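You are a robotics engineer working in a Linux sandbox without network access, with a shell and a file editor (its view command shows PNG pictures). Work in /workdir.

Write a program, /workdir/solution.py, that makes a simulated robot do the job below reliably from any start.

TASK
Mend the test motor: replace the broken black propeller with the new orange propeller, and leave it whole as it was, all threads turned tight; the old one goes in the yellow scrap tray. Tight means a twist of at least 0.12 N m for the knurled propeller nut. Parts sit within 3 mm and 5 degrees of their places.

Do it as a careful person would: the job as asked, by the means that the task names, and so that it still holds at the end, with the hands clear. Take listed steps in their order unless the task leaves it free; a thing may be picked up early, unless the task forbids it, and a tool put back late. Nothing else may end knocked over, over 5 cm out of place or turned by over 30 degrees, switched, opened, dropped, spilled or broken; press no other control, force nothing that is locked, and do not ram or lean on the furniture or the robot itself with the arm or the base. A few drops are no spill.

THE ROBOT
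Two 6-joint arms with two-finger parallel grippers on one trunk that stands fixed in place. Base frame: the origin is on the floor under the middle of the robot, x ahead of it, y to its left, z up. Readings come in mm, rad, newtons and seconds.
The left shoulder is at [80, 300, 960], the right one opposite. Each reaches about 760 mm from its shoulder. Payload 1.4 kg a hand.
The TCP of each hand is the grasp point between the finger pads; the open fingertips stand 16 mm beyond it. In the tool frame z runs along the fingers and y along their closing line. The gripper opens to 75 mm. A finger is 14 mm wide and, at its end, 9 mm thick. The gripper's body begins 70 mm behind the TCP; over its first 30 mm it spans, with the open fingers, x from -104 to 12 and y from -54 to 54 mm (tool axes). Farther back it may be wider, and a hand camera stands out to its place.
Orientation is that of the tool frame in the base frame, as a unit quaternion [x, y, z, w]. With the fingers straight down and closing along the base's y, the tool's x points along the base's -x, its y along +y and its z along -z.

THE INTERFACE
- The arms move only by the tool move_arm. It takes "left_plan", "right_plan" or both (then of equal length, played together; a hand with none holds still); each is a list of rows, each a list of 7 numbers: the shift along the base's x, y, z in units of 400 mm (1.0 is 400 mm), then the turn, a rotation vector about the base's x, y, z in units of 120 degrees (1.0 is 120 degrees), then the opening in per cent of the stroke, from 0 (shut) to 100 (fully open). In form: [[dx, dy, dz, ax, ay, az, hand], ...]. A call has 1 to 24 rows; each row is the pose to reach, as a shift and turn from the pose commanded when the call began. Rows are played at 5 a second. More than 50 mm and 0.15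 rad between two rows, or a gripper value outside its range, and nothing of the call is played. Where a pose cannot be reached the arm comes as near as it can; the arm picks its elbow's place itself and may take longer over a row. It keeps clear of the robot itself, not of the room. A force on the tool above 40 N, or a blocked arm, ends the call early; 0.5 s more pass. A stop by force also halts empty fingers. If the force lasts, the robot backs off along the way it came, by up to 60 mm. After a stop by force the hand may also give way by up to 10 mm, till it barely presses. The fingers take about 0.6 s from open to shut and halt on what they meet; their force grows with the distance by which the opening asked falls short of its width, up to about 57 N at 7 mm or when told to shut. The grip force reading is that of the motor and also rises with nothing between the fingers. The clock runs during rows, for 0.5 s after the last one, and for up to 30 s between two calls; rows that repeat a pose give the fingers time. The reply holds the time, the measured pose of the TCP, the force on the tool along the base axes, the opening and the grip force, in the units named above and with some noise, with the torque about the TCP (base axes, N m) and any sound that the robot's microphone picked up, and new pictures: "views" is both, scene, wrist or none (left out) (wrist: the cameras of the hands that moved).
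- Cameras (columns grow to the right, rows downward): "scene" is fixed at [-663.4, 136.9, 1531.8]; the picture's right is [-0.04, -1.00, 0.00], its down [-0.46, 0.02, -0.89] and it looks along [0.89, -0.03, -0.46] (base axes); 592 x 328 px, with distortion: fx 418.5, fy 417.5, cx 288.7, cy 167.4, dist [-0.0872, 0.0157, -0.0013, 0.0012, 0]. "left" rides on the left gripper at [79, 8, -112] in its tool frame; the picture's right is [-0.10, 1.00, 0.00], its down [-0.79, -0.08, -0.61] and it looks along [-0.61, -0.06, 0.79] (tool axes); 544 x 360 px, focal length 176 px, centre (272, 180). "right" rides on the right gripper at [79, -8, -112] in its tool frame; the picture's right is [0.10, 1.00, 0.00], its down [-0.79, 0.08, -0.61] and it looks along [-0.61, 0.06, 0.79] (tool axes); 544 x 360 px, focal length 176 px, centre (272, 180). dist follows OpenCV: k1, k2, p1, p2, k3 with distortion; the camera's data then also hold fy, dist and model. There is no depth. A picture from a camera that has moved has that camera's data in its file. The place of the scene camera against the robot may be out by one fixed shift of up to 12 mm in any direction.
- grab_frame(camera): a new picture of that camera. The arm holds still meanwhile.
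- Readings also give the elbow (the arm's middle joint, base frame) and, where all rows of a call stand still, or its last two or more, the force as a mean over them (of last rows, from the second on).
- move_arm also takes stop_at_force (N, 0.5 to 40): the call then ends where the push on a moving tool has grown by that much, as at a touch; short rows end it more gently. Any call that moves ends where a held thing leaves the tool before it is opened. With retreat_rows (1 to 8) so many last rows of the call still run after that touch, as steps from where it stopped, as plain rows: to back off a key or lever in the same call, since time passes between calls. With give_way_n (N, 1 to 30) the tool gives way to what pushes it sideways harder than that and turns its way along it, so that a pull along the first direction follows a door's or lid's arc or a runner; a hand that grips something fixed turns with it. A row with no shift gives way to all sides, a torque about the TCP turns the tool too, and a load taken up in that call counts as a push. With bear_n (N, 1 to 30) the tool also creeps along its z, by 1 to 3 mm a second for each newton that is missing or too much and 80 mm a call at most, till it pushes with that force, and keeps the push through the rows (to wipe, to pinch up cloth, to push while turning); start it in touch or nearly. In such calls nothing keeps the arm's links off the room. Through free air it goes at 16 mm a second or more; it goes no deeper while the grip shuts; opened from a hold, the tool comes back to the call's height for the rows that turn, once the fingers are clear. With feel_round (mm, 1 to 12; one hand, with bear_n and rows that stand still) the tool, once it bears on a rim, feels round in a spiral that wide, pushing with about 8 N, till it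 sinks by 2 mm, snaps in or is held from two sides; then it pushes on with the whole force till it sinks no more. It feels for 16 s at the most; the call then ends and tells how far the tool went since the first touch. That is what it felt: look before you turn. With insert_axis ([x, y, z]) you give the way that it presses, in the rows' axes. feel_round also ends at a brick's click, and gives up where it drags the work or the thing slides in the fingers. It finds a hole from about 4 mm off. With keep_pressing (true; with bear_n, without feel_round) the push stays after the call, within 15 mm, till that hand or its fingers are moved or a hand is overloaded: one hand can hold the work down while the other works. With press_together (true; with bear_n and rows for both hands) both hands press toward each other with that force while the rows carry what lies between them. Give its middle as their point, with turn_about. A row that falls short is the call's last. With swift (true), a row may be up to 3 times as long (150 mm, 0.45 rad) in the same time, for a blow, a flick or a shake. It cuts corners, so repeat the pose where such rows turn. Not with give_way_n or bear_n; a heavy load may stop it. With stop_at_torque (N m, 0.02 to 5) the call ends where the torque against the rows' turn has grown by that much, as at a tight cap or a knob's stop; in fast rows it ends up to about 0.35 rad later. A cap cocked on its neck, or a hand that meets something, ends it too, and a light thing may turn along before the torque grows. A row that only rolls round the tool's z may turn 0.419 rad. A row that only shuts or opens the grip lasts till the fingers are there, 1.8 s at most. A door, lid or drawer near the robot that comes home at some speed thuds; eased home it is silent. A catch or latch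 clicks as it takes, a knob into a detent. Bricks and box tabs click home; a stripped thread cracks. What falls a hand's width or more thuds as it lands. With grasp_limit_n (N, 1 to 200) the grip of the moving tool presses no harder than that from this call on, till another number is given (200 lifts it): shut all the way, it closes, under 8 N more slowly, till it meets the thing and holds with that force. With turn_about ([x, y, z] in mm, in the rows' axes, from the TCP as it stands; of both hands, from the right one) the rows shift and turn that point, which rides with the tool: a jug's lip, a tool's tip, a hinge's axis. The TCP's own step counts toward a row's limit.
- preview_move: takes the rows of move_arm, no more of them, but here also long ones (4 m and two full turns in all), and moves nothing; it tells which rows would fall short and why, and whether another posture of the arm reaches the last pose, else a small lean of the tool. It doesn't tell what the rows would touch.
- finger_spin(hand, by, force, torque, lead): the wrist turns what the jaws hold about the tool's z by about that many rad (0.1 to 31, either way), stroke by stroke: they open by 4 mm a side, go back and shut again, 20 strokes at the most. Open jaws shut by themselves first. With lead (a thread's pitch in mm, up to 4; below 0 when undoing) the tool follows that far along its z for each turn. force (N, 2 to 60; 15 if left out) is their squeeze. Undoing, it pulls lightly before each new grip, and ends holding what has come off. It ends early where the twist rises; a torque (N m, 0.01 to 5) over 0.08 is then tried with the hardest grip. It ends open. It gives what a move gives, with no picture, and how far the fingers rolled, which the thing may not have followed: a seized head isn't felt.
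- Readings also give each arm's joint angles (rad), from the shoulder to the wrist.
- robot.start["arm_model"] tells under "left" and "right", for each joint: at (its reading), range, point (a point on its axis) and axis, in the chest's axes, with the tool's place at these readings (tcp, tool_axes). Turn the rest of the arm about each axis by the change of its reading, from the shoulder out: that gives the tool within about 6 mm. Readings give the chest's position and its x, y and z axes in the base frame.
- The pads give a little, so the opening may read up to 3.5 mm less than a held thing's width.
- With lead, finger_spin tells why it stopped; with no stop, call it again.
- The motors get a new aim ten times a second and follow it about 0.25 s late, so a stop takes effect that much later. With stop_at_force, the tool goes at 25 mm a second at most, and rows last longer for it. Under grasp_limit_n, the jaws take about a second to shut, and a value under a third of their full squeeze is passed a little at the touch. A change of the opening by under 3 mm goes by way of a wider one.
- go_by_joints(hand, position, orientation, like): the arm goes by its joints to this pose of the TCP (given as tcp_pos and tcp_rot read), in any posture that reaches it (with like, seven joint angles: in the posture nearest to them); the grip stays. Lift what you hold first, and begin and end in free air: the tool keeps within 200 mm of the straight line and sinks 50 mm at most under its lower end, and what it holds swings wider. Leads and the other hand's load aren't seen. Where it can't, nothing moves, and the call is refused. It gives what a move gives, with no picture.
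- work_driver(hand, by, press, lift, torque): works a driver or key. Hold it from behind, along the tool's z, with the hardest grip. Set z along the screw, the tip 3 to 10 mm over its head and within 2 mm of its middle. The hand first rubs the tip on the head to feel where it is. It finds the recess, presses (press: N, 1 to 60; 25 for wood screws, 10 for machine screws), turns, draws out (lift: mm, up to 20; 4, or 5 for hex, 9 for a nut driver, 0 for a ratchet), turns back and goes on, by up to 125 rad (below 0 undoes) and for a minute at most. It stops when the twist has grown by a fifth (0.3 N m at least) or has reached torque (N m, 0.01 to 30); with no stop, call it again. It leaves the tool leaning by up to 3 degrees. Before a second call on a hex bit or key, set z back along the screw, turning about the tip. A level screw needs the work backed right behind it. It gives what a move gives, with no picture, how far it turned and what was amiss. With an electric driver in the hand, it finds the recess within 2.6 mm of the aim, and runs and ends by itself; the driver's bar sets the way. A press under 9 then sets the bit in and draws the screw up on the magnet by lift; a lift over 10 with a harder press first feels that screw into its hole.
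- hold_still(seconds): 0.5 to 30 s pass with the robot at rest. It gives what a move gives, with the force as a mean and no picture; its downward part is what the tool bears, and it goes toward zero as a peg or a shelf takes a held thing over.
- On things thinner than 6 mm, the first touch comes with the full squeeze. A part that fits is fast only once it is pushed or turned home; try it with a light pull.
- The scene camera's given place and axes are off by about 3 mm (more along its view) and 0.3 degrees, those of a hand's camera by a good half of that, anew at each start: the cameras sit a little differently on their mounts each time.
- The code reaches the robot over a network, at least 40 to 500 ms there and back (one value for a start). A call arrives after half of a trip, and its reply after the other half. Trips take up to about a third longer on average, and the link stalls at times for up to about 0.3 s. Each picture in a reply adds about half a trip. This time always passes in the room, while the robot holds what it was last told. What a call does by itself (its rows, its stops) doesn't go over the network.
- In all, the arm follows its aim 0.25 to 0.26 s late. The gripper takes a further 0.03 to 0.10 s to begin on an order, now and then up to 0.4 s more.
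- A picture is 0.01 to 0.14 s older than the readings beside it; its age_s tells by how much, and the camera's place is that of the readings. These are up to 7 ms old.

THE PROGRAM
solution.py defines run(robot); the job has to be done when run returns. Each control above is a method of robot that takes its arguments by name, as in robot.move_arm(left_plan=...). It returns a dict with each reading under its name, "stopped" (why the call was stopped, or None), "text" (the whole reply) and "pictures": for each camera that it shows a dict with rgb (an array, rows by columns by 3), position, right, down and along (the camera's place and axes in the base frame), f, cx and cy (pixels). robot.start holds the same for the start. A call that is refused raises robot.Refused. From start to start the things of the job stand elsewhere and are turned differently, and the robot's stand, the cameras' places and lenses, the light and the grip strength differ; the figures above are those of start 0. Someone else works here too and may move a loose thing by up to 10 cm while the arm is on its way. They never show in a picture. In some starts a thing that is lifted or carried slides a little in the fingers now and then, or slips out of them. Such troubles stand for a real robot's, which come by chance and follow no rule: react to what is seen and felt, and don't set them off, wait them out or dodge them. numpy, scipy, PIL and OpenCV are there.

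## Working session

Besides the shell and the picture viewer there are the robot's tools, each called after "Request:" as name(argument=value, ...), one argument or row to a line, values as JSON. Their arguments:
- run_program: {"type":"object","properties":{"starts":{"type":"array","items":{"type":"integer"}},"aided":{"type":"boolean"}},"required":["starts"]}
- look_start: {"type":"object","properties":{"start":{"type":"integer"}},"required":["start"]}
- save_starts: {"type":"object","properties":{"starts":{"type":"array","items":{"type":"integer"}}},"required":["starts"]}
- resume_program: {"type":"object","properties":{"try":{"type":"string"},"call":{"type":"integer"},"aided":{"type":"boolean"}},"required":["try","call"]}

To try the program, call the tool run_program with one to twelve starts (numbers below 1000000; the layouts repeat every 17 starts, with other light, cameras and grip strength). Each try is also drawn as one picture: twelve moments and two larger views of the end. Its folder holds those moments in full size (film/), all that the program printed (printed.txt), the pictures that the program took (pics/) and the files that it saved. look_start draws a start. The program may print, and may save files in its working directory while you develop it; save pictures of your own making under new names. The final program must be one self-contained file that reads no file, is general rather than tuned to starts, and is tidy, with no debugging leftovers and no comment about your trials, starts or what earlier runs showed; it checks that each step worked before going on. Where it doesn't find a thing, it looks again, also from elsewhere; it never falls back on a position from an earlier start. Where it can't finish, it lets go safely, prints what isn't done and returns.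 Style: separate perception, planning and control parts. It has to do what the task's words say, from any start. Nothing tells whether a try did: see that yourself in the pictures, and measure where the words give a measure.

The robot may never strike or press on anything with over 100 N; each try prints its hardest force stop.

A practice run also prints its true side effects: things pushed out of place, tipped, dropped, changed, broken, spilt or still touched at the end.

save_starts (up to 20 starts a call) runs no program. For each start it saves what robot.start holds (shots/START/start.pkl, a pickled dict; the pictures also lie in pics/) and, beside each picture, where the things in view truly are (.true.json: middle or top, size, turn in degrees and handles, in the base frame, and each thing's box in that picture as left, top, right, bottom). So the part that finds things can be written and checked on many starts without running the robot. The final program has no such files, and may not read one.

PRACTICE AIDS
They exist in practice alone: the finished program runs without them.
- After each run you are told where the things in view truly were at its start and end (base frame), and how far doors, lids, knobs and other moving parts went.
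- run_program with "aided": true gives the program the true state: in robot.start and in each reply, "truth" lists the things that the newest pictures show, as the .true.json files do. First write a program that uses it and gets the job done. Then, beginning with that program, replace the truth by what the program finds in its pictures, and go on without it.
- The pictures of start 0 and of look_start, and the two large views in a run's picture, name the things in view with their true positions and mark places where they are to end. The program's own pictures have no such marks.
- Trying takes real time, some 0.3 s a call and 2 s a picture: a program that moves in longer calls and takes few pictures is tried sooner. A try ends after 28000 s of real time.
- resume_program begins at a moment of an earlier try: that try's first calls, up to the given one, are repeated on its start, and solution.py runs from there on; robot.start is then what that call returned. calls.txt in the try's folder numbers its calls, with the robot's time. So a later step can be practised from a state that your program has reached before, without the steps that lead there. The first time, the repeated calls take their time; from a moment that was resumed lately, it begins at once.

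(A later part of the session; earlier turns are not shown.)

```bash
cd /workdir/dev; cat core.py lib.py x1.py x2.py x3.py
```

```text
"""loads the src parts into one namespace, plus drawing helpers"""
import glob,pickle,sys
for _f in sorted(glob.glob('/workdir/src/[a-z]_*.py')): exec(compile(open(_f).read(),_f,'exec'))
from lib import load
np.set_printoptions(suppress=True,precision=2,linewidth=200)
def draw(view,items,s=4,pad=12,crop=None):
    uv=np.concatenate([view.project(carry(T,view.outline(T,sh)[0])) for T,sh in items]+[np.zeros((0,2))])
    if len(uv) and not crop: x0,y0=np.maximum(uv.min(0).astype(int)-pad,0);x1,y1=uv.max(0).astype(int)+pad
    else: x0,y0,x1,y1=crop or (0,0,544,360)
    im=cv2.resize(view.rgb[y0:y1,x0:x1,::-1].copy(),None,fx=s,fy=s,interpolation=cv2.INTER_CUBIC)
    for u in uv: cv2.circle(im,tuple((((u-[x0,y0]+.5)*s-.5)*8).astype(int)),7,(0,255,0),-1,shift=3)
    return np.ascontiguousarray(im[::-1,::-1])
def label(im,t):
    cv2.putText(im,t,(3,14),0,0.5,(0,0,0),3);cv2.putText(im,t,(3,14),0,0.5,(0,255,255),1);return im
def sheet(ims,cols,path='/workdir/dev/m.png',size=None,labels=None):
    if size: ims=[cv2.resize(np.ascontiguousarray(i),None,fx=size/max(i.shape[:2]),fy=size/max(i.shape[:2]),interpolation=cv2.INTER_AREA) for i in ims]
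    if labels: ims=[label(np.ascontiguousarray(i),str(t)) for i,t in zip(ims,labels)]
    H=max(i.shape[0] for i in ims);W=max(i.shape[1] for i in ims)
    ims=[cv2.copyMakeBorder(np.ascontiguousarray(i),0,H-i.shape[0],0,W-i.shape[1],0) for i in ims]
    while len(ims)%cols: ims.append(ims[0]*0)
    cv2.imwrite(path,np.vstack([np.hstack(ims[r:r+cols]) for r in range(0,len(ims),cols)]))
import numpy as np, pickle, os
from scipy.spatial.transform import Rotation as Rot
DOWN=Rot.from_quat([0,1,0,0])
def rx(d): return Rot.from_euler('x',d,degrees=True)
def ry(d): return Rot.from_euler('y',d,degrees=True)
def rz(d): return Rot.from_euler('z',d,degrees=True)
class Log:
    """wraps the robot, pickles every reply"""
    def __init__(s,r): s.r=r; s.start=r.start; s.Refused=r.Refused; s.f=open('log.pkl','wb'); s.n=0; s.put('start',{},r.start)
    def put(s,name,kw,rep):
        pickle.dump((name,kw,rep),s.f); s.f.flush()
    def __getattr__(s,name):
        def f(**kw):
            rep=getattr(s.r,name)(**kw); s.n+=1; s.put(name,kw,rep); return rep
        return f
def load(d):
    out=[]
    with open(d+'/log.pkl','rb') as f:
        while True:
            try: out.append(pickle.load(f))
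            except EOFError: return out
class Arm:
    def __init__(s,robot,side):
        s.r=robot;s.side=side;s.last=robot.start;s.open=min(100,s.last[side+'_opening']/0.75)
        s.cp=s.p.copy(); s.cR=s.R
    @property
    def p(s): return np.array(s.last[s.side+'_tcp_pos'])
    @property
    def R(s): return Rot.from_quat(s.last[s.side+'_tcp_rot'])
    def show(s,tag=''):
        L=s.last;k=s.side
        print(tag,'t',L['t'],'p',s.p,'err',(s.p-s.cp).round(1),np.degrees((s.R*s.cR.inv()).as_rotvec()).round(1),'F',L[k+'_contact_force'],'M',L[k+'_moment'],'op',L[k+'_opening'],L[k+'_grip_force'],L['stopped'])
    def extra(s):
        skip=('t:','left_','right_','chest','head','left joints','right joints','truth')
        return ' | '.join(l[:400] for l in s.last['text'].split('\n') if not l.startswith(skip))
    def play(s,poses,views=None,**k):
        rows=[list((np.array(p)-s.cp)/400)+list((R*s.cR.inv()).as_rotvec()/(2*np.pi/3))+[s.open] for p,R in poses]
        kw={s.side+'_plan':[[float(x) for x in r] for r in rows]}
        if views: kw['views']=views
        s.last=s.r.move_arm(**kw,**k)
        s.cp=np.array(poses[-1][0],float); s.cR=poses[-1][1]
        return s.last
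    def go(s,p,R=None,views=None,step=35,hold=0,tag='go',**k):
        R=s.cR if R is None else R
        d=np.array(p,float)-s.cp; w=(R*s.cR.inv()).as_rotvec()
        n=int(max(np.linalg.norm(d)/step,np.linalg.norm(w)/0.12))+1
        poses=[(s.cp+d*(i+1)/n,Rot.from_rotvec(w*(i+1)/n)*s.cR) for i in range(n)]
        poses+=[poses[-1]]*hold
        while len(poses)>24:
            s.play(poses[:24],**k); poses=poses[24:]
        s.play(poses,views,**k); s.show(tag)
        e=s.extra()
        if e: print('    ',e)
        return s.last
from kin import Kin,J,rodr
BAND=np.array([3,11,6.5,5.5,5,6])/1000
class TArm(Arm):
    """arm in the corrected frame"""
    def __init__(s,robot,side,off,start=None):
        super().__init__(robot,side); s.K=Kin(start or robot.start,side); s.off=np.radians(off)
    @property
    def q(s):
        q=np.array(s.last[s.side+'_joint angles'])[J]
        return q
    def pose(s): return s.K.fk(s.q+s.off)
    def show(s,tag=''):
        L=s.last;k=s.side;p,R=s.pose()
        print(tag,'t',L['t'],'p',p.round(1),'tilt',np.degrees(R[:2,2]).round(1),'yaw',round(np.degrees(np.arctan2(-R[1,0],-R[0,0])),1),'F',L[k+'_contact_force'],'M',L[k+'_moment'],'op',L[k+'_opening'],L[k+'_grip_force'],L['stopped'] or '')
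    def sync(s): s.cp,R=s.K.fk(s.q); s.cR=Rot.from_matrix(R)
    def to(s,p,R,views=None,tol=None,**k):
        q,e=s.K.ik(np.array(p,float),R.as_matrix(),s.q+s.off); q=q-s.off
        assert e<1 and s.K.margin(q).min()>0.02,(q,e)
        for i in range(12 if tol else 1):
            d=q-s.q
            pc,Rc=s.K.fk(q+BAND*np.clip(d/0.002,-1,1)*(1 if tol else 0))
            s.go(pc,Rot.from_matrix(Rc),views=None if tol else views,hold=1,tag=f'  to{i}',**k)
            if tol and np.linalg.norm(s.pose()[0]-p)<tol: break
        if tol and views: s.go(s.cp,views=views)
    def grip(s,mm,views=None,**k):
        s.open=mm/0.75; s.go(s.cp,hold=2,views=views,tag='grip',**k)
    def call(s,name,**k):
        s.last=getattr(s.r,name)(hand=s.side,**k); s.show(name); print('    ',s.extra()); s.sync(); return s.last
from core import *
from lib import Log
import contextlib
def grasp(place,yaw,lean=np.zeros(3)): return pose(place,turn(lean)@turn(UP*yaw)@FINGERS_DOWN)
def outward(arm,p): return unit(np.r_[(np.array(p)-arm.shoulder)[:2],0])
def leaning(arm,p,yaw,angle): return grasp(p,yaw,np.cross(outward(arm,p),UP)*angle)
def reachable(arm,frame,margin=0.06):
    for a in np.radians(np.arange(0,50,3)):
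        g=pose(frame[:3,3],turn(np.cross(outward(arm,frame[:3,3]),UP)*a)@frame[:3,:3])
        if arm.solve(g,margin=margin) is not None: return g
def show(a,tag):
    T=a.tool;L=a.reply;k=a.side
    print(tag,'t',L['t'],'p',T[:3,3].round(1),'tilt',np.degrees(T[:2,2]).round(1),'yaw %.1f'%np.degrees(heading(-T[:,0])),'F',L[k+'_contact_force'],'M',L[k+'_moment'],'op',L[k+'_opening'],L[k+'_grip_force'],L['stopped'] or '',' '.join(l for l in L['text'].split('\n') if l.startswith('heard')),flush=True)
def truth(a,*keys):
    for t in a.reply.get('truth') or []:
        if any(k in t['name'] for k in keys) and 'centre' in t and t['centre'][1]>-1e9: print('    truth',t['name'],t['centre'],t['yaw'],t['tilt'],t['size'])
BLADES=[Piece(box(-10,10,-102,102,99,109))]
def look(a,top,tag='look'):
    v=a.snapshot();sh=STAND+top;d=a.calibration.doubt(a.joints)
    m=v.fit(np.eye(4),sh,d)
    if m.score<0.7: m=best([m,v.fit(np.eye(4),sh,d*4,v.slide(np.eye(4),sh,25),(8,5,3,2))])
    if m.score>0.55: a.calibration.add(a.joints,v.camera,m); v.camera=a.tool@a.mount
    print(tag,'score %.2f'%m.score,'moved',carry(m.pose,[0,0,120])-[0,0,120],np.degrees(rotvec(m.pose[:3,:3])),'off',np.degrees(a.calibration.offsets),a.calibration.values[6:9])
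    return v
def travel(a,goal,height=175):
    if a.tool[2,3]<height-10: a.move(raised(a.tool,height-a.tool[2,3]))
    a.swing(a.solve(raised(goal,max(0,height-goal[2,3]))))
    if goal[2,3]<height: a.move(goal)
def save(a,name):
    pickle.dump({k:v for k,v in a.__dict__.items() if k not in('robot','reply')},open(name+'.pkl','wb'));print('SAVED',name,'calls',a.robot.n,flush=True)
def restore(robot,path):
    a=Arm.__new__(Arm);a.__dict__.update(pickle.load(open(path,'rb')));a.robot=robot;a.reply=robot.start;return a
def begin(robot):
    arms={s:Arm(robot,s) for s in('left','right')};found=[]
    for s,sg in(('left',1),('right',-1)):
        a=arms[s];yaw=-sg*np.radians(30);p=np.r_[a.shoulder[:2],1010]+350*np.array([np.cos(yaw),np.sin(yaw),0])
        a.move(raised(a.tool,60),40);a.swing(a.solve(leaning(a,p,yaw,np.radians(25))))
        v=a.snapshot();m=find_stand(v);print(s,'survey',m.score);found.append((m,a,v))
    m=best([f[0] for f in found]);side='left' if m.pose[1,3]>0 else 'right'
    for mm,a,v in found:
        a.calibration=Calibration(a.chain,a.mount,m.pose)
        if a.side!=side: a.swing(a.solve(a.calibration.base@raised(a.chain.pose(a.chain.home),50)))
        elif mm.score>0.7: a.calibration.add(a.joints,v.camera,mm)
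    a=arms[side];top=BLADES+placed(level(UP*110),CONE);y0=heading(outward(a,[0,0,0]));look(a,top)
    for yaw,z in((-1.2,190),(1.2,190),(0,180)):
        a.swing(a.solve(grasp([0,0,z],y0+yaw)));look(a,top)
    return a,y0
from x1 import *
def run(robot):
  with open('out.txt','w') as f, contextlib.redirect_stdout(f):
    robot=Log(robot);a,y0=begin(robot);top=BLADES+placed(level(UP*110),CONE);sg=1 if a.side=='left' else -1
    g=grasp([0,0,130],y0-sg*0.6);a.open(55);a.move(raised(g,15));look(a,top);a.settle(g,across=0.8);show(a,'at cone')
    a.shut(20);show(a,'shut')
    for h in(8,14,20,26):
        a.move(raised(g,h),4,free=False);show(a,'pull')
        if a.tool[2,3]>135: break
    a.move(raised(g,45),10);look(a,BLADES+placed(level(UP*109),NUT))
    park=grasp([-95,100*sg,20],-sg*np.pi/2)
    travel(a,raised(park,15));look(a,[]);a.settle(raised(park,4),across=1.5);a.move(raised(park,-2),2,free=False);show(a,'down');a.relax();a.open(55);a.move(raised(park,45));look(a,[]);truth(a,'cone')
    top=BLADES+placed(level(UP*109),NUT);a.open(40)
    travel(a,grasp([0,0,150],y0));look(a,top);save(a,'s1')
    z=127.5;S=1.6
    for k in range(40):
        s=grasp([0,0,z],y0-S);e=grasp([0,0,z+0.5],y0+S)
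        if k: a.follow(a.line(grasp([0,0,z],y0),25)[:-2]+a.line(s,25,grasp([0,0,z],y0))[1:])
        else: a.move(raised(s,15))
        if k%4==0: look(a,placed(level(UP*(z-127.5)),top));truth(a,'nut','black prop')
        a.settle(s,across=1.2);a.shut(60 if k==0 else 25)
        if k==0:
            show(a,'shut')
            for d in(.03,.06,.09,.12,.2,.3): a.move(grasp([0,0,z],y0-S+d),free=False);show(a,'  break %.2f'%d)
        m=grasp([0,0,z+.25],y0);a.follow(a.line(m,25)[:-2]+a.line(e,25,m)[1:],free=False);z0=a.tool[2,3];a.move(raised(e,6),3,free=False);show(a,'pulled %d rise %.1f'%(k,a.tool[2,3]-z0))
        if a.tool[2,3]>z0+3: break
        a.relax();a.open(40);z+=0.5
    look(a,BLADES);truth(a,'nut','black prop');save(a,'s2')
    for h in(12,18,25,40): a.move(raised(e,h),4);show(a,'lift');look(a,BLADES);truth(a,'nut')
    park=grasp([-95,30*sg,18.5],-sg*np.pi/2)
    travel(a,raised(park,15));look(a,[]);a.settle(raised(park,4),across=1.5);a.move(raised(park,-2),2,free=False);show(a,'down');a.relax();a.open(45);a.move(raised(park,45));look(a,[]);truth(a,'nut')
    travel(a,grasp([0,0,150],y0));look(a,BLADES);a.move(grasp([0,0,145],-sg*np.pi/2));look(a,BLADES);save(a,'s3')
    g=grasp([0,0,116.5],-sg*np.pi/2);a.open(36);a.move(raised(g,14));look(a,BLADES);a.settle(g);show(a,'at hub');a.shut(20);show(a,'shut');look(a,BLADES);truth(a,'black prop')
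    for h in(5,10,16,22,30,45): a.move(raised(g,h),3);show(a,'lift')
    look(a,[]);truth(a,'black prop');save(a,'s4')
from x1 import *
SHAFT=[Piece(lathe((3,98),(3,127)))]
def which(robot): return (4,np.array([136,-63,0.]),-103) if robot.start['left_tcp_pos'][1]<150 else (14,np.array([184,-19,0.]),-85)
def run(robot):
  with open('out.txt','w') as f, contextlib.redirect_stdout(f):
    n,P,yaw=which(robot);robot=Log(robot);a=restore(robot,f'/workdir/runs/012_start{n}/s4.pkl');sg=1 if a.side=='left' else -1;y0=heading(a.outward([0,0,0]))
    g=grasp([35,205,24],0)
    travel(a,raised(g,60));show(a,'over tray');look(a,[]);a.move(raised(g,12));show(a,'in tray');look(a,[]);truth(a,'black prop');a.move(g,4,free=False);show(a,'down');a.relax();a.open(34);a.move(raised(g,70));look(a,[]);truth(a,'black prop');a.open(75)
    for d in(-1,0,1):
        travel(a,grasp([0,0,155],y0+d));look(a,SHAFT)
    y1=heading(a.outward(P))
    for d,z,back in((0,120,20),(0.9,100,10),(-0.9,100,10),(0,70,10)):
        g=grasp(P+[0,0,z]-back*a.outward(P),y1+d)
        if z==120: travel(a,g)
        else: a.move(g)
        show(a,'view');look(a,SHAFT);truth(a,'orange prop')
    yw=np.radians(yaw);yw=y1+wrap(yw-y1,np.pi);g=grasp(P+[0,0,75],yw);a.move(g);show(a,'view');look(a,SHAFT);a.move(raised(g,-15));look(a,SHAFT);save(a,'s5')
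```

View /workdir/start0/pics/000_scene.png

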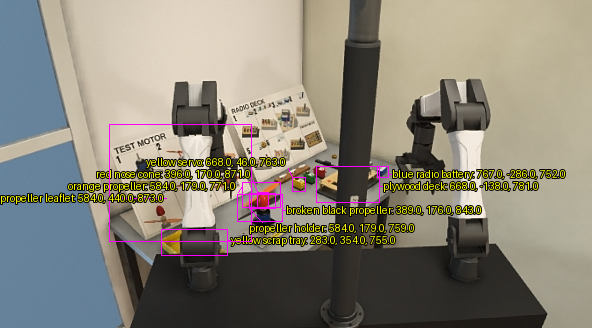

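```bash
cd /workdir; cat runs/013_start4/out.txt; ls runs/013_start4 runs/013_start4/pics; cat dev/u3.py dev/mont.py; cat runs/012_start4/out.txt | cut -c1-220 | head -150
```

```text
over tray t 396.9 p [ 36.2 205.8  86.1] tilt [ 0. -0.] yaw 0.0 F [0.3, 0.1, 1.3] M [0.04, 0.03, -0.02] op 17.0 16.4  
look score 0.84 moved [ 1.05  1.73 -3.28] [0.14 0.16 0.11] off [ 0.19 -0.99  0.3   1.47  4.19 -1.44] [398.92  52.3  746.1 ]
in tray t 399.9 p [ 36.  204.8  36.1] tilt [ 0.  -0.1] yaw 0.2 F [-0.7, -0.6, -0.8] M [0.01, 0.0, 0.0] op 17.0 16.5  
look score 0.82 moved [ 1.49 -0.56 -1.23] [-0.11  0.31  0.22] off [ 0.18 -0.97  0.51  1.    4.2  -1.71] [399.4   52.28 744.1 ]
    truth broken black propeller [424.0, 246.0, 765.0] -2.0 1 [184.0, 19.0, 11.0]
down t 403.1 p [ 34.6 204.6  23.6] tilt [-0.3 -0.1] yaw 0.2 F [-1.1, 0.5, 1.3] M [-0.03, 0.02, -0.03] op 17.0 17.2  
look score 0.85 moved [-1.36 -0.48  0.61] [-0.09 -0.08 -0.23] off [ 0.18 -0.79  0.25  1.17  4.24 -1.47] [399.51  51.55 744.69]
    truth broken black propeller [423.0, 245.0, 749.0] -2.0 0 [184.0, 19.0, 11.0]
look score 0.99 moved [ 0.21 -1.49  1.92] [-0.33 -0.22 -0.09] off [ 0.18 -0.53  0.15  1.37  4.37 -1.53] [399.48  51.01 745.24]
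look score 1.00 moved [ 0.    0.22 -0.  ] [0.03 0.   0.12] off [ 0.18 -0.52  0.11  1.37  4.38 -1.54] [399.81  51.15 745.17]
look score 1.00 moved [-0.83 -0.3  -1.13] [0.1  0.17 0.06] off [ 0.17 -0.7   0.07  1.43  4.41 -1.62] [399.54  50.96 745.6 ]
view t 438.3 p [117.5 -51.2 118.2] tilt [ 17.8 -12.1] yaw -34.3 F [4.6, -2.7, -0.5] M [0.02, 0.02, 0.06] op 74.9 0.0  
look score 1.00 moved [ 0.35 -2.31  1.69] [-0.36 -0.24 -0.05] off [ 0.15 -0.24 -0.25  1.57  4.41 -2.04] [399.96  49.99 746.43]
    truth orange propeller [536.0, -23.0, 771.0] -103.0 0 [203.0, 19.0, 11.0]
view t 442.6 p [129.1 -57.9 101. ] tilt [ 15.2 -10.1] yaw 18.6 F [-4.9, 1.7, -0.5] M [0.01, -0.03, -0.02] op 74.9 0.0  
look score 1.00 moved [ 0.1   2.02 -0.92] [-0.33  0.24  0.  ] off [ 0.16 -0.62 -0.09  1.72  4.51 -1.87] [399.64  51.11 746.68]
    truth orange propeller [536.0, -23.0, 771.0] -103.0 0 [203.0, 19.0, 11.0]
view t 449.4 p [126.6 -57.5  99.3] tilt [ 14.7 -10.3] yaw -87.1 F [-3.3, 3.4, 0.4] M [-0.05, 0.0, 0.01] op 74.9 0.1  
look score 1.00 moved [-0.37 -0.77  2.27] [ 0.1  -0.07 -0.04] off [ 0.16 -0.17 -0.07  1.31  4.43 -1.92] [399.76  50.39 744.18]
    truth orange propeller [536.0, -23.0, 771.0] -103.0 0 [203.0, 19.0, 11.0]
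view t 453.8 p [125.1 -55.3  66.6] tilt [14.4 -9.5] yaw -34.1 F [-4.8, 2.1, 0.2] M [-0.01, -0.06, -0.03] op 74.9 0.1  
look score 0.00 moved [0. 0. 0.] [0. 0. 0.] off [ 0.16 -0.17 -0.07  1.31  4.43 -1.92] [399.76  50.39 744.18]
    truth orange propeller [536.0, -23.0, 771.0] -103.0 0 [203.0, 19.0, 11.0]
view t 458.8 p [134.1 -62.3  63.6] tilt [13.8 -9.3] yaw -103.9 F [3.0, -3.0, -0.4] M [-0.03, -0.02, 0.01] op 74.9 0.1  
look score 0.95 moved [-0.34 -0.95  0.54] [ 0.02 -0.17  0.28] off [ 0.15  0.01 -0.2   1.27  4.33 -2.12] [399.88  50.06 743.85]
look score 0.93 moved [-0.46 -0.97  0.25] [ 0.15 -0.12  0.13] off [ 0.15  0.05 -0.21  1.24  4.25 -2.21] [399.63  49.82 743.84]
SAVED s5 calls 38
runs/013_start4:
calls.txt
film
film.png
log.pkl
out.txt
pics
printed.txt
s5.pkl
solution.py

runs/013_start4/pics:
219_left.json
219_left.png
223_left.json
223_left.png
225_left.json
225_left.png
231_left.json
231_left.png
236_left.json
236_left.png
240_left.json
240_left.png
245_left.json
245_left.png
249_left.json
249_left.png
251_left.json
251_left.png
253_left.json
253_left.png
256_left.json
256_left.png
258_left.json
258_left.png
260_left.json
260_left.png
from core import *
import io,contextlib
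def views(run,side,state,first=0):
    """replays the calibration over a logged run; returns views in the stand frame"""
    L=load('../runs/'+run);S=pickle.load(open(state,'rb'));cal=S['calibration'];ch=cal.chain;out=[]
    for i,(n,kw,r) in enumerate(L):
        if i<max(first,1) or side not in r.get('pictures',{}): continue
        q=np.array(r[side+'_joint angles'])[Chain.JOINTS];v=View(r['pictures'][side],cal.tool(q)@cal.mount);v.hide_hand(cal.tool(q),side,r[side+'_opening'])
        sh=STAND+[Piece(lathe((10,90),(3,128)))];m=v.fit(np.eye(4),sh,cal.doubt(q)*4)
        if m.score>0.7: cal.add(q,v.camera,m);v.camera=cal.tool(q)@cal.mount
        v.tool=cal.tool(q);v.i=i;v.q=q;out.append(v)
    return out
def sdist(v,T,pts,goal):
    uv=v.project(carry(T,pts));a=uv[hull(uv)];e=np.roll(a,-1,0)-a;n=np.c_[e[:,1],-e[:,0]]/np.linalg.norm(e,axis=1)[:,None]
    return ((goal[:,None]-a)*n).sum(2).max(1)
def learn(items,make,D0,sd,rounds=8):
    """items: dicts v,T0,cov,kind"""
    D=dict(D0);keys=list(D);sd=np.array([sd(k) for k in keys])
    for rnd in range(rounds):
        A=np.diag(sd**-2.);b=np.array([D0[k]-D[k] for k in keys])/sd**2
        for s in items:
            v=s['v'];sh=make(D,s['kind']);m=v.fit(s['T0'],sh,s['cov'],s.get('T'),(6,4,3,2) if rnd<2 else (3,2));T=s['T']=m.pose;s['sc']=m.score
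            P,N,C=v.outline(T,sh)
            if len(P)<8: continue
            uv=v.project(carry(T,P));d,g=v.edges(uv,N,C,3 if rnd<3 else 2);goal=uv+d[:,None]*N
            K=np.argmin([np.abs(sdist(v,T,p.points,uv))+(0 if p.cue else 99) for p in sh],axis=0);Jd=np.zeros((len(d),len(keys)))
            for j,key in enumerate(keys):
                s2=make({**D,key:D[key]+0.02*sd[j]},s['kind'])
                for k in set(K):
                    if not np.array_equal(sh[k].points,s2[k].points): mm=K==k;Jd[mm,j]=(sdist(v,T,sh[k].points,goal[mm])-sdist(v,T,s2[k].points,goal[mm]))/(0.02*sd[j])
            Y=v.local(carry(T,P));G=np.c_[N,-(N*Y[:,:2]).sum(1)/Y[:,2]]*v.focal/Y[:,2:]@v.camera[:3,:3].T@T[:3,:3];Jm=np.c_[G,np.cross(P,G)];w=np.clip((g-5)/15,0,1)/(1+(d/.7)**2)
            pr=np.linalg.inv(s['cov']);Hi=np.linalg.inv(Jm.T@(Jm*w[:,None])+pr);B=Jm.T@(Jd*w[:,None])
            A+=Jd.T@(Jd*w[:,None])-B.T@Hi@B;b+=Jd.T@(w*d)-B.T@Hi@(Jm.T@(w*d)-pr@twist(inverse(s['T0'])@T))
        x=np.linalg.solve(A,b);D={k:D[k]+dd for k,dd in zip(keys,x)}
    print(' '.join('%s=%.2f(%.2f)'%(k,D[k],e) for k,e in zip(keys,np.sqrt(np.diag(np.linalg.inv(A))))));print('scores',np.array([s['sc'] for s in items]))
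    for s in items: print('   ',s['kind'],twist(inverse(s['T0'])@s['T'])*[1,1,1,57,57,57])
    return D
if __name__=='__main__':
    V=views('013_start4','left','../runs/012_start4/s4.pkl');print(len(V))
    R=[9,16,28,42,58,74,88,97,101]
    D0=dict(hr=8.5,zc=5.5,L=101.3,**{f'c{r}':c for r,c in zip(R,[3.5,5.5,8.5,9.5,9,7.5,5,3,1])},a0=0.6,a1=0.35,a2=0.2,sw=0.)
    def make(D,kind):
        cue='dark' if kind=='black' else 'orange';pts=[]
        for r in R:
            a=np.interp(r,[9,45,101],[D['a0'],D['a1'],D['a2']]);c=D[f'c{r}'];x=D['L'] if r==101 else r
            pts+=[(x,s*c*np.cos(a)+D['sw']*r/100,D['zc']+s*c*np.sin(a)) for s in(-1,1)]
        b=np.array(pts)
        return [Piece(b,cue),Piece(b*[-1,-1,1],cue if kind!='black' else None),Piece(lathe((D['hr'],0),(D['hr'],11)),cue)]+[Piece(box(s*7,s*11,-3,3,3,8)) for s in(-1,1)]
    for sg in(1,-1):
        items=[dict(v=v,kind='orange',T0=level([136,-63,26],np.radians(-103)),cov=spread(2,2,1,.01,.01,.01)) for v in V[3:]]
        items+=[dict(v=V[2],kind='black',T0=level([33,204.5,4],np.radians(178)),cov=spread(2,2,1.5,.01,.01,.03))]
        items+=[dict(v=V[1],kind='black',T0=V[1].tool@pose([0,0,17])@pose(axes=np.diag([1,-1,-1.])),cov=spread(2,2,1.5,.02,.02,.03))]
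        D=learn(items,make,{**D0,**{k:D0[k]*sg for k in('a0','a1','a2')}},lambda k:0.3 if k[0]=='a' else 2)
        sheet([draw(s['v'],[(s['T'],make(D,s['kind']))]) for s in items[3:]],4,size=460,path=f'm{sg}.png')
import sys,cv2,numpy as np
# usage: mont.py out cols scale rot [crop x0,y0,x1,y1 | -] files...
out,cols,sc,rot,crop=sys.argv[1],int(sys.argv[2]),float(sys.argv[3]),int(sys.argv[4]),sys.argv[5]
ims=[]
for f in sys.argv[6:]:
    i=cv2.imread(f)
    if crop!='-':
        x0,y0,x1,y1=map(int,crop.split(',')); i=i[y0:y1,x0:x1]
    if rot: i=i[::-1,::-1]
    i=cv2.resize(np.ascontiguousarray(i),None,fx=sc,fy=sc,interpolation=cv2.INTER_CUBIC if sc>=1 else cv2.INTER_AREA)
    p=f.split('/'); lab=p[-1][:-4]
    if len(p)>2 and p[-3][:3].isdigit(): lab=p[-3][:3]+'/'+lab
    cv2.putText(i,lab,(3,14),0,0.5,(0,0,0),3);cv2.putText(i,lab,(3,14),0,0.5,(0,255,255),1)
    ims.append(i)
H=max(i.shape[0] for i in ims);W=max(i.shape[1] for i in ims)
ims=[cv2.copyMakeBorder(i,0,H-i.shape[0],0,W-i.shape[1],0) for i in ims]
while len(ims)%cols: ims.append(ims[0]*0)
cv2.imwrite(out,np.vstack([np.hstack(ims[r:r+cols]) for r in range(0,len(ims),cols)]))
left survey 0.9644670050761421
right survey 0.8979591836734694
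look score 0.97 moved [-0.19  0.6   0.34] [-0.11 -0.15 -0.06] off [ 0.17 -0.15 -0.15  0.46  3.76 -2.06] [406.89  44.39 741.75]
look score 0.99 moved [-4.77  1.22  0.24] [-1.13  0.13 -0.35] off [ 0.2  -0.22 -0.08  1.05  4.53 -1.28] [402.22  50.22 743.73]
look score 1.00 moved [-0.96  1.55 -0.78] [-0.03 -0.02 -0.05] off [ 0.21 -0.46 -0.05  1.25  4.51 -0.95] [401.15  51.13 744.59]
look score 1.00 moved [-1.11 -0.71  0.33] [ 0.01  0.01 -0.18] off [ 0.2  -0.46 -0.01  1.18  4.51 -1.11] [400.61  50.37 744.6 ]
look score 1.00 moved [-0.2  -0.35  2.19] [-0.24 -0.24 -0.09] off [ 0.19 -0.22 -0.2   1.39  4.51 -1.2 ] [400.31  50.22 745.56]
at cone t 42.0 p [ -0.4  -0.3 129.8] tilt [ 0.  -0.1] yaw -72.2 F [3.6, -1.5, 0.6] M [0.02, 0.02, 0.02] op 54.8 0.2  
shut t 44.5 p [  0.1   0.1 129.7] tilt [0.2 0.1] yaw -72.3 F [3.1, -0.5, -0.3] M [0.0, 0.03, 0.0] op 34.2 16.3  
pull t 46.4 p [  1.6  -0.2 137.4] tilt [0.1 0.2] yaw -72.3 F [0.1, 0.5, -1.6] M [-0.03, -0.02, 0.01] op 34.2 16.7  heard: pop
look score 0.91 moved [0.12 1.05 0.54] [0.15 0.1  0.  ] off [ 0.19 -0.25 -0.15  1.25  4.47 -1.19] [400.69  50.56 745.29]
look score 0.91 moved [-0.08  0.43 -0.14] [ 0.11 -0.12 -0.2 ] off [ 0.19 -0.4  -0.18  1.46  4.4  -1.3 ] [400.67  50.76 745.62]
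down t 59.2 p [-95.2  99.9  17.6] tilt [-0.2  0.2] yaw -90.1 F [0.4, 0.7, 2.4] M [0.02, 0.01, -0.01] op 34.2 17.1  
look score 0.94 moved [0.44 0.47 0.21] [ 0.06 -0.13 -0.02] off [ 0.19 -0.42 -0.09  1.41  4.35 -1.46] [400.87  50.92 745.29]
    truth red nose cone [304.0, 140.0, 761.0] -108.0 0 [35.0, 33.0, 42.0]
look score 0.97 moved [-0.44 -0.6   0.2 ] [-0.04  0.08 -0.03] off [ 0.19 -0.36 -0.18  1.43  4.43 -1.4 ] [400.74  50.55 745.46]
SAVED s1 calls 37
look score 0.93 moved [-0.11 -0.61  0.73] [-0.15 -0.08 -0.26] off [ 0.18 -0.35 -0.25  1.65  4.44 -1.32] [400.22  50.52 746.16]
    truth knurled propeller nut [400.0, 40.0, 855.0] -90.0 0 [24.0, 23.0, 12.0]
    truth broken black propeller [400.0, 50.0, 843.0] -90.0 0 [184.0, 19.0, 11.0]
shut t 80.7 p [ -0.3   0.2 126.5] tilt [ 0.2 -0. ] yaw -129.3 F [-2.5, 0.1, 0.8] M [-0.01, -0.01, 0.04] op 21.8 60.4  
  break 0.03 t 81.8 p [ -0.5  -0.1 126.8] tilt [-0.   0.1] yaw -128.3 F [-2.3, 2.0, -2.4] M [-0.04, -0.02, -0.1] op 21.8 60.6  
  break 0.06 t 82.9 p [ -0.4  -0.1 126.6] tilt [0. 0.] yaw -127.5 F [-1.7, 1.0, -0.1] M [0.03, -0.03, -0.15] op 21.9 60.1  
  break 0.09 t 83.9 p [ -0.2  -0.5 126.7] tilt [-0.2  0.2] yaw -125.7 F [-1.3, 0.4, -0.5] M [0.04, 0.07, -0.23] op 21.9 60.5  
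  break 0.12 t 85.0 p [ -0.5  -0.3 126.6] tilt [-0.2  0.3] yaw -124.1 F [-2.4, 2.4, -1.0] M [-0.03, 0.01, -0.22] op 21.9 60.1  
  break 0.20 t 86.0 p [ -0.3  -0.4 126.7] tilt [-0.1  0.1] yaw -119.9 F [-1.6, 1.1, -1.2] M [0.1, 0.13, -0.2] op 21.9 60.4  
  break 0.30 t 87.3 p [ -0.4  -0.4 126.7] tilt [-0.3  0.3] yaw -113.7 F [-3.5, 3.8, -0.5] M [-0.1, -0.07, -0.2] op 21.9 59.7  
pulled 0 rise 0.3 t 96.1 p [ -0.1   1.7 127.1] tilt [-0.3  0.3] yaw 53.8 F [-1.8, 1.0, -7.7] M [-0.14, -0.02, -0.04] op 21.9 60.1  
pulled 1 rise 0.5 t 116.8 p [ -0.3   1.8 127.7] tilt [-0.1  0.4] yaw 53.8 F [-3.5, 1.2, -6.1] M [-0.09, -0.1, 0.03] op 22.2 22.2  
pulled 2 rise 0.5 t 138.7 p [ -0.6   0.9 128. ] tilt [-0.2  0.3] yaw 53.8 F [-0.7, -0.2, -4.3] M [-0.05, 0.06, -0.01] op 22.2 21.3  
pulled 3 rise 0.4 t 159.3 p [ -0.4   1.5 128.9] tilt [-0.   0.4] yaw 53.7 F [-2.9, -1.0, -7.2] M [0.06, 0.04, -0.01] op 22.2 21.2  
look score 0.98 moved [-0.18 -0.57  0.17] [-0.03 -0.05 -0.15] off [ 0.18 -0.33 -0.22  1.65  4.44 -1.32] [399.96  50.28 746.06]
    truth knurled propeller nut [400.0, 40.0, 857.0] -88.0 0 [24.0, 23.0, 12.0]
    truth broken black propeller [400.0, 50.0, 843.0] -90.0 0 [184.0, 19.0, 11.0]
pulled 4 rise 0.4 t 181.1 p [ -0.3   1.9 129.7] tilt [0.2 0.6] yaw 53.7 F [-2.2, -0.9, -7.4] M [-0.02, -0.01, -0.02] op 22.6 22.0  
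pulled 5 rise 0.5 t 202.0 p [ -0.4   1.5 129. ] tilt [0.  0.4] yaw 53.6 F [-1.3, -0.5, -7.1] M [-0.05, -0.01, 0.02] op 22.0 21.0  
pulled 6 rise 0.8 t 222.9 p [ -0.3   1.5 130.1] tilt [0.  0.5] yaw 53.5 F [-0.9, 0.3, -3.6] M [-0.16, -0.04, -0.02] op 22.4 20.6  
pulled 7 rise 0.4 t 243.6 p [ -0.2   2.  131.3] tilt [0.1 0.6] yaw 53.6 F [-2.5, 1.5, -4.2] M [-0.1, -0.08, 0.01] op 22.1 21.4  
look score 0.95 moved [-0.36 -0.03  0.02] [ 0.05 -0.03 -0.05] off [ 0.18 -0.36 -0.26  1.7   4.43 -1.32] [399.76  50.29 746.4 ]
    truth knurled propeller nut [400.0, 40.0, 859.0] -89.0 0 [24.0, 23.0, 12.0]
    truth broken black propeller [400.0, 50.0, 843.0] -90.0 0 [184.0, 19.0, 11.0]
pulled 8 rise 0.6 t 265.5 p [  0.1   1.8 131.1] tilt [-0.   0.7] yaw 53.5 F [-1.0, 0.3, -5.3] M [-0.14, -0.08, -0.06] op 22.2 21.4  
pulled 9 rise 0.7 t 286.2 p [ -0.3   1.2 131.6] tilt [-0.1  0.4] yaw 53.9 F [-0.6, 0.3, -4.8] M [-0.09, -0.02, -0.04] op 22.3 21.8  
pulled 10 rise 0.5 t 307.2 p [  0.1   1.7 132.9] tilt [0.1 0.4] yaw 53.5 F [-2.6, 0.0, -6.4] M [-0.11, -0.07, -0.01] op 22.0 21.3  
pulled 11 rise 6.2 t 328.2 p [  0.    1.1 138.5] tilt [0.1 0.3] yaw 53.8 F [0.6, 0.4, -1.8] M [-0.02, -0.06, -0.01] op 22.4 21.2  
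look score 1.00 moved [-0.16  0.58 -1.75] [0.02 0.29 0.15] off [ 0.18 -0.49 -0.37  1.7   4.44 -1.32] [400.2   50.48 746.4 ]
    truth knurled propeller nut [400.0, 40.0, 868.0] -88.0 0 [24.0, 23.0, 12.0]
    truth broken black propeller [400.0, 50.0, 843.0] -90.0 0 [184.0, 19.0, 11.0]
SAVED s2 calls 142
lift t 330.5 p [  0.2   0.7 144. ] tilt [0.3 0.2] yaw 53.7 F [-0.6, 0.2, -1.0] M [-0.01, -0.03, -0.03] op 22.4 21.4  
look score 0.99 moved [ 0.2   0.33 -0.43] [-0.09  0.14 -0.01] off [ 0.19 -0.52 -0.33  1.66  4.46 -1.28] [400.22  50.59 746.27]
    truth knurled propeller nut [400.0, 40.0, 872.0] -88.0 0 [24.0, 23.0, 12.0]
lift t 332.9 p [  0.4   0.8 151.4] tilt [-0.   0.2] yaw 53.9 F [-0.8, -0.8, -1.5] M [-0.04, -0.01, -0.01] op 22.4 21.9  
look score 0.99 moved [ 0.68  0.97 -0.25] [-0.06  0.11  0.05] off [ 0.19 -0.55 -0.23  1.58  4.43 -1.22] [400.32  51.1  745.95]
    truth knurled propeller nut [399.0, 39.0, 879.0] -88.0 0 [24.0, 23.0, 12.0]
lift t 335.2 p [  0.7   0.6 157.4] tilt [-0.1  0.2] yaw 53.9 F [-0.4, 0.2, -1.3] M [0.05, -0.04, -0.03] op 22.4 21.3  
look score 0.99 moved [ 0.25  0.12 -0.84] [-0.03  0.12 -0.01] off [ 0.19 -0.59 -0.23  1.6   4.44 -1.21] [400.32  51.11 745.93]
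    truth knurled propeller nut [400.0, 40.0, 885.0] -88.0 0 [24.0, 23.0, 12.0]
lift t 338.5 p [ -1.1   1.1 172.5] tilt [-0.2  0.2] yaw 54.0 F [-0.6, 0.3, -1.7] M [0.04, -0.04, -0.01] op 22.4 21.6  
look score 0.98 moved [-0.44 -0.35  0.19] [-0.16  0.11 -0.04] off [ 0.19 -0.55 -0.25  1.57  4.5  -1.2 ] [400.25  50.78 745.92]
    truth knurled propeller nut [399.0, 41.0, 899.0] -88.0 1 [24.0, 23.0, 12.0]
look score 0.95 moved [ 0.04 -1.5   1.85] [-0.05 -0.37 -0.13] off [ 0.19 -0.54 -0.15  1.77  4.34 -0.99] [399.5   50.61 746.79]
down t 355.1 p [-95.8  29.5  17.2] tilt [ 0.2 -0.1] yaw -90.0 F [0.1, 1.0, 1.7] M [-0.04, 0.02, -0.05] op 22.4 21.3  
look score 0.97 moved [-0.7  -0.17  0.47] [0.01 0.08 0.04] off [ 0.19 -0.75 -0.07  1.87  4.39 -0.9 ] [398.8   50.94 747.79]
    truth knurled propeller nut [305.0, 71.0, 746.0] 128.0 0 [24.0, 23.0, 12.0]
look score 0.99 moved [ 0.31  0.69 -0.22] [-0.07  0.09  0.26] off [ 0.2  -0.55 -0.22  1.75  4.44 -1.09] [399.99  51.09 746.78]
look score 0.99 moved [-0.7  -0.37  1.84] [ 0.02 -0.13 -0.12] off [ 0.18 -0.29 -0.1   1.43  4.43 -1.26] [399.97  50.5  745.66]
SAVED s3 calls 167
look score 0.99 moved [-0.2   0.09  0.35] [ 0.02 -0.06  0.04] off [ 0.18 -0.32 -0.1   1.43  4.43 -1.29] [399.92  50.53 745.72]
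at hub t 377.4 p [ -0.1  -0.  117. ] tilt [0. 0.] yaw -90.1 F [-0.2, 1.2, -0.1] M [0.02, -0.01, 0.02] op 36.4 0.1  
shut t 379.7 p [ -0.2  -0.5 115. ] tilt [ 0.1 -0.1] yaw -90.3 F [-1.1, 1.0, 0.4] M [-0.03, 0.02, -0.01] op 16.9 17.9  
look score 1.00 moved [-0.43 -0.43  0.24] [ 0.07 -0.09 -0.02] off [ 0.18 -0.31 -0.1   1.43  4.43 -1.37] [399.72  50.36 745.69]
    truth broken black propeller [400.0, 50.0, 844.0] -90.0 0 [184.0, 19.0, 11.0]
lift t 382.6 p [  0.1   0.3 120.7] tilt [-0.1  0. ] yaw -90.2 F [-0.2, -0.6, -1.5] M [0.0, -0.02, -0.02] op 16.9 16.5  
lift t 383.9 p [  0.2   0.3 124.9] tilt [ 0.1 -0. ] yaw -90.0 F [0.2, 0.0, -1.1] M [-0.05, -0.02, -0.02] op 16.9 17.9  
lift t 385.8 p [ -0.1   0.2 129.5] tilt [-0.   0.1] yaw -90.0 F [1.6, -0.2, -0.7] M [-0.02, 0.01, 0.0] op 16.9 17.6  
lift t 387.9 p [ -0.2   0.3 137.4] tilt [0.  0.2] yaw -90.1 F [0.6, -0.4, -0.7] M [-0.02, 0.01, -0.03] op 16.9 17.7  
lift t 390.0 p [  0.8  -0.3 147.9] tilt [ 0.1 -0.2] yaw -89.9 F [0.8, -1.8, -1.1] M [-0.02, -0.01, -0.01] op 16.9 17.5  
lift t 392.2 p [ -0.5   0.8 161.4] tilt [-0.   0.1] yaw -89.9 F [-0.5, 0.5, -1.4] M [-0.03, 0.0, 0.0] op 16.9 17.9  
look score 0.84 moved [0.25 1.03 0.79] [ 0.13 -0.07  0.15] off [ 0.19 -0.27 -0.04  1.27  4.38 -1.31] [400.22  50.74 745.2 ]
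    truth broken black propeller [399.0, 49.0, 889.0] -90.0 0 [184.0, 19.0, 11.0]
SAVED s4 calls 181
```

```bash
cd /workdir; python3 dev/mont.py dev/m.png 3 1.0 1 - runs/013_start4/pics/{219,225,231,249,251,253,256,258,260}_left.png
```

```text
(no output)
```

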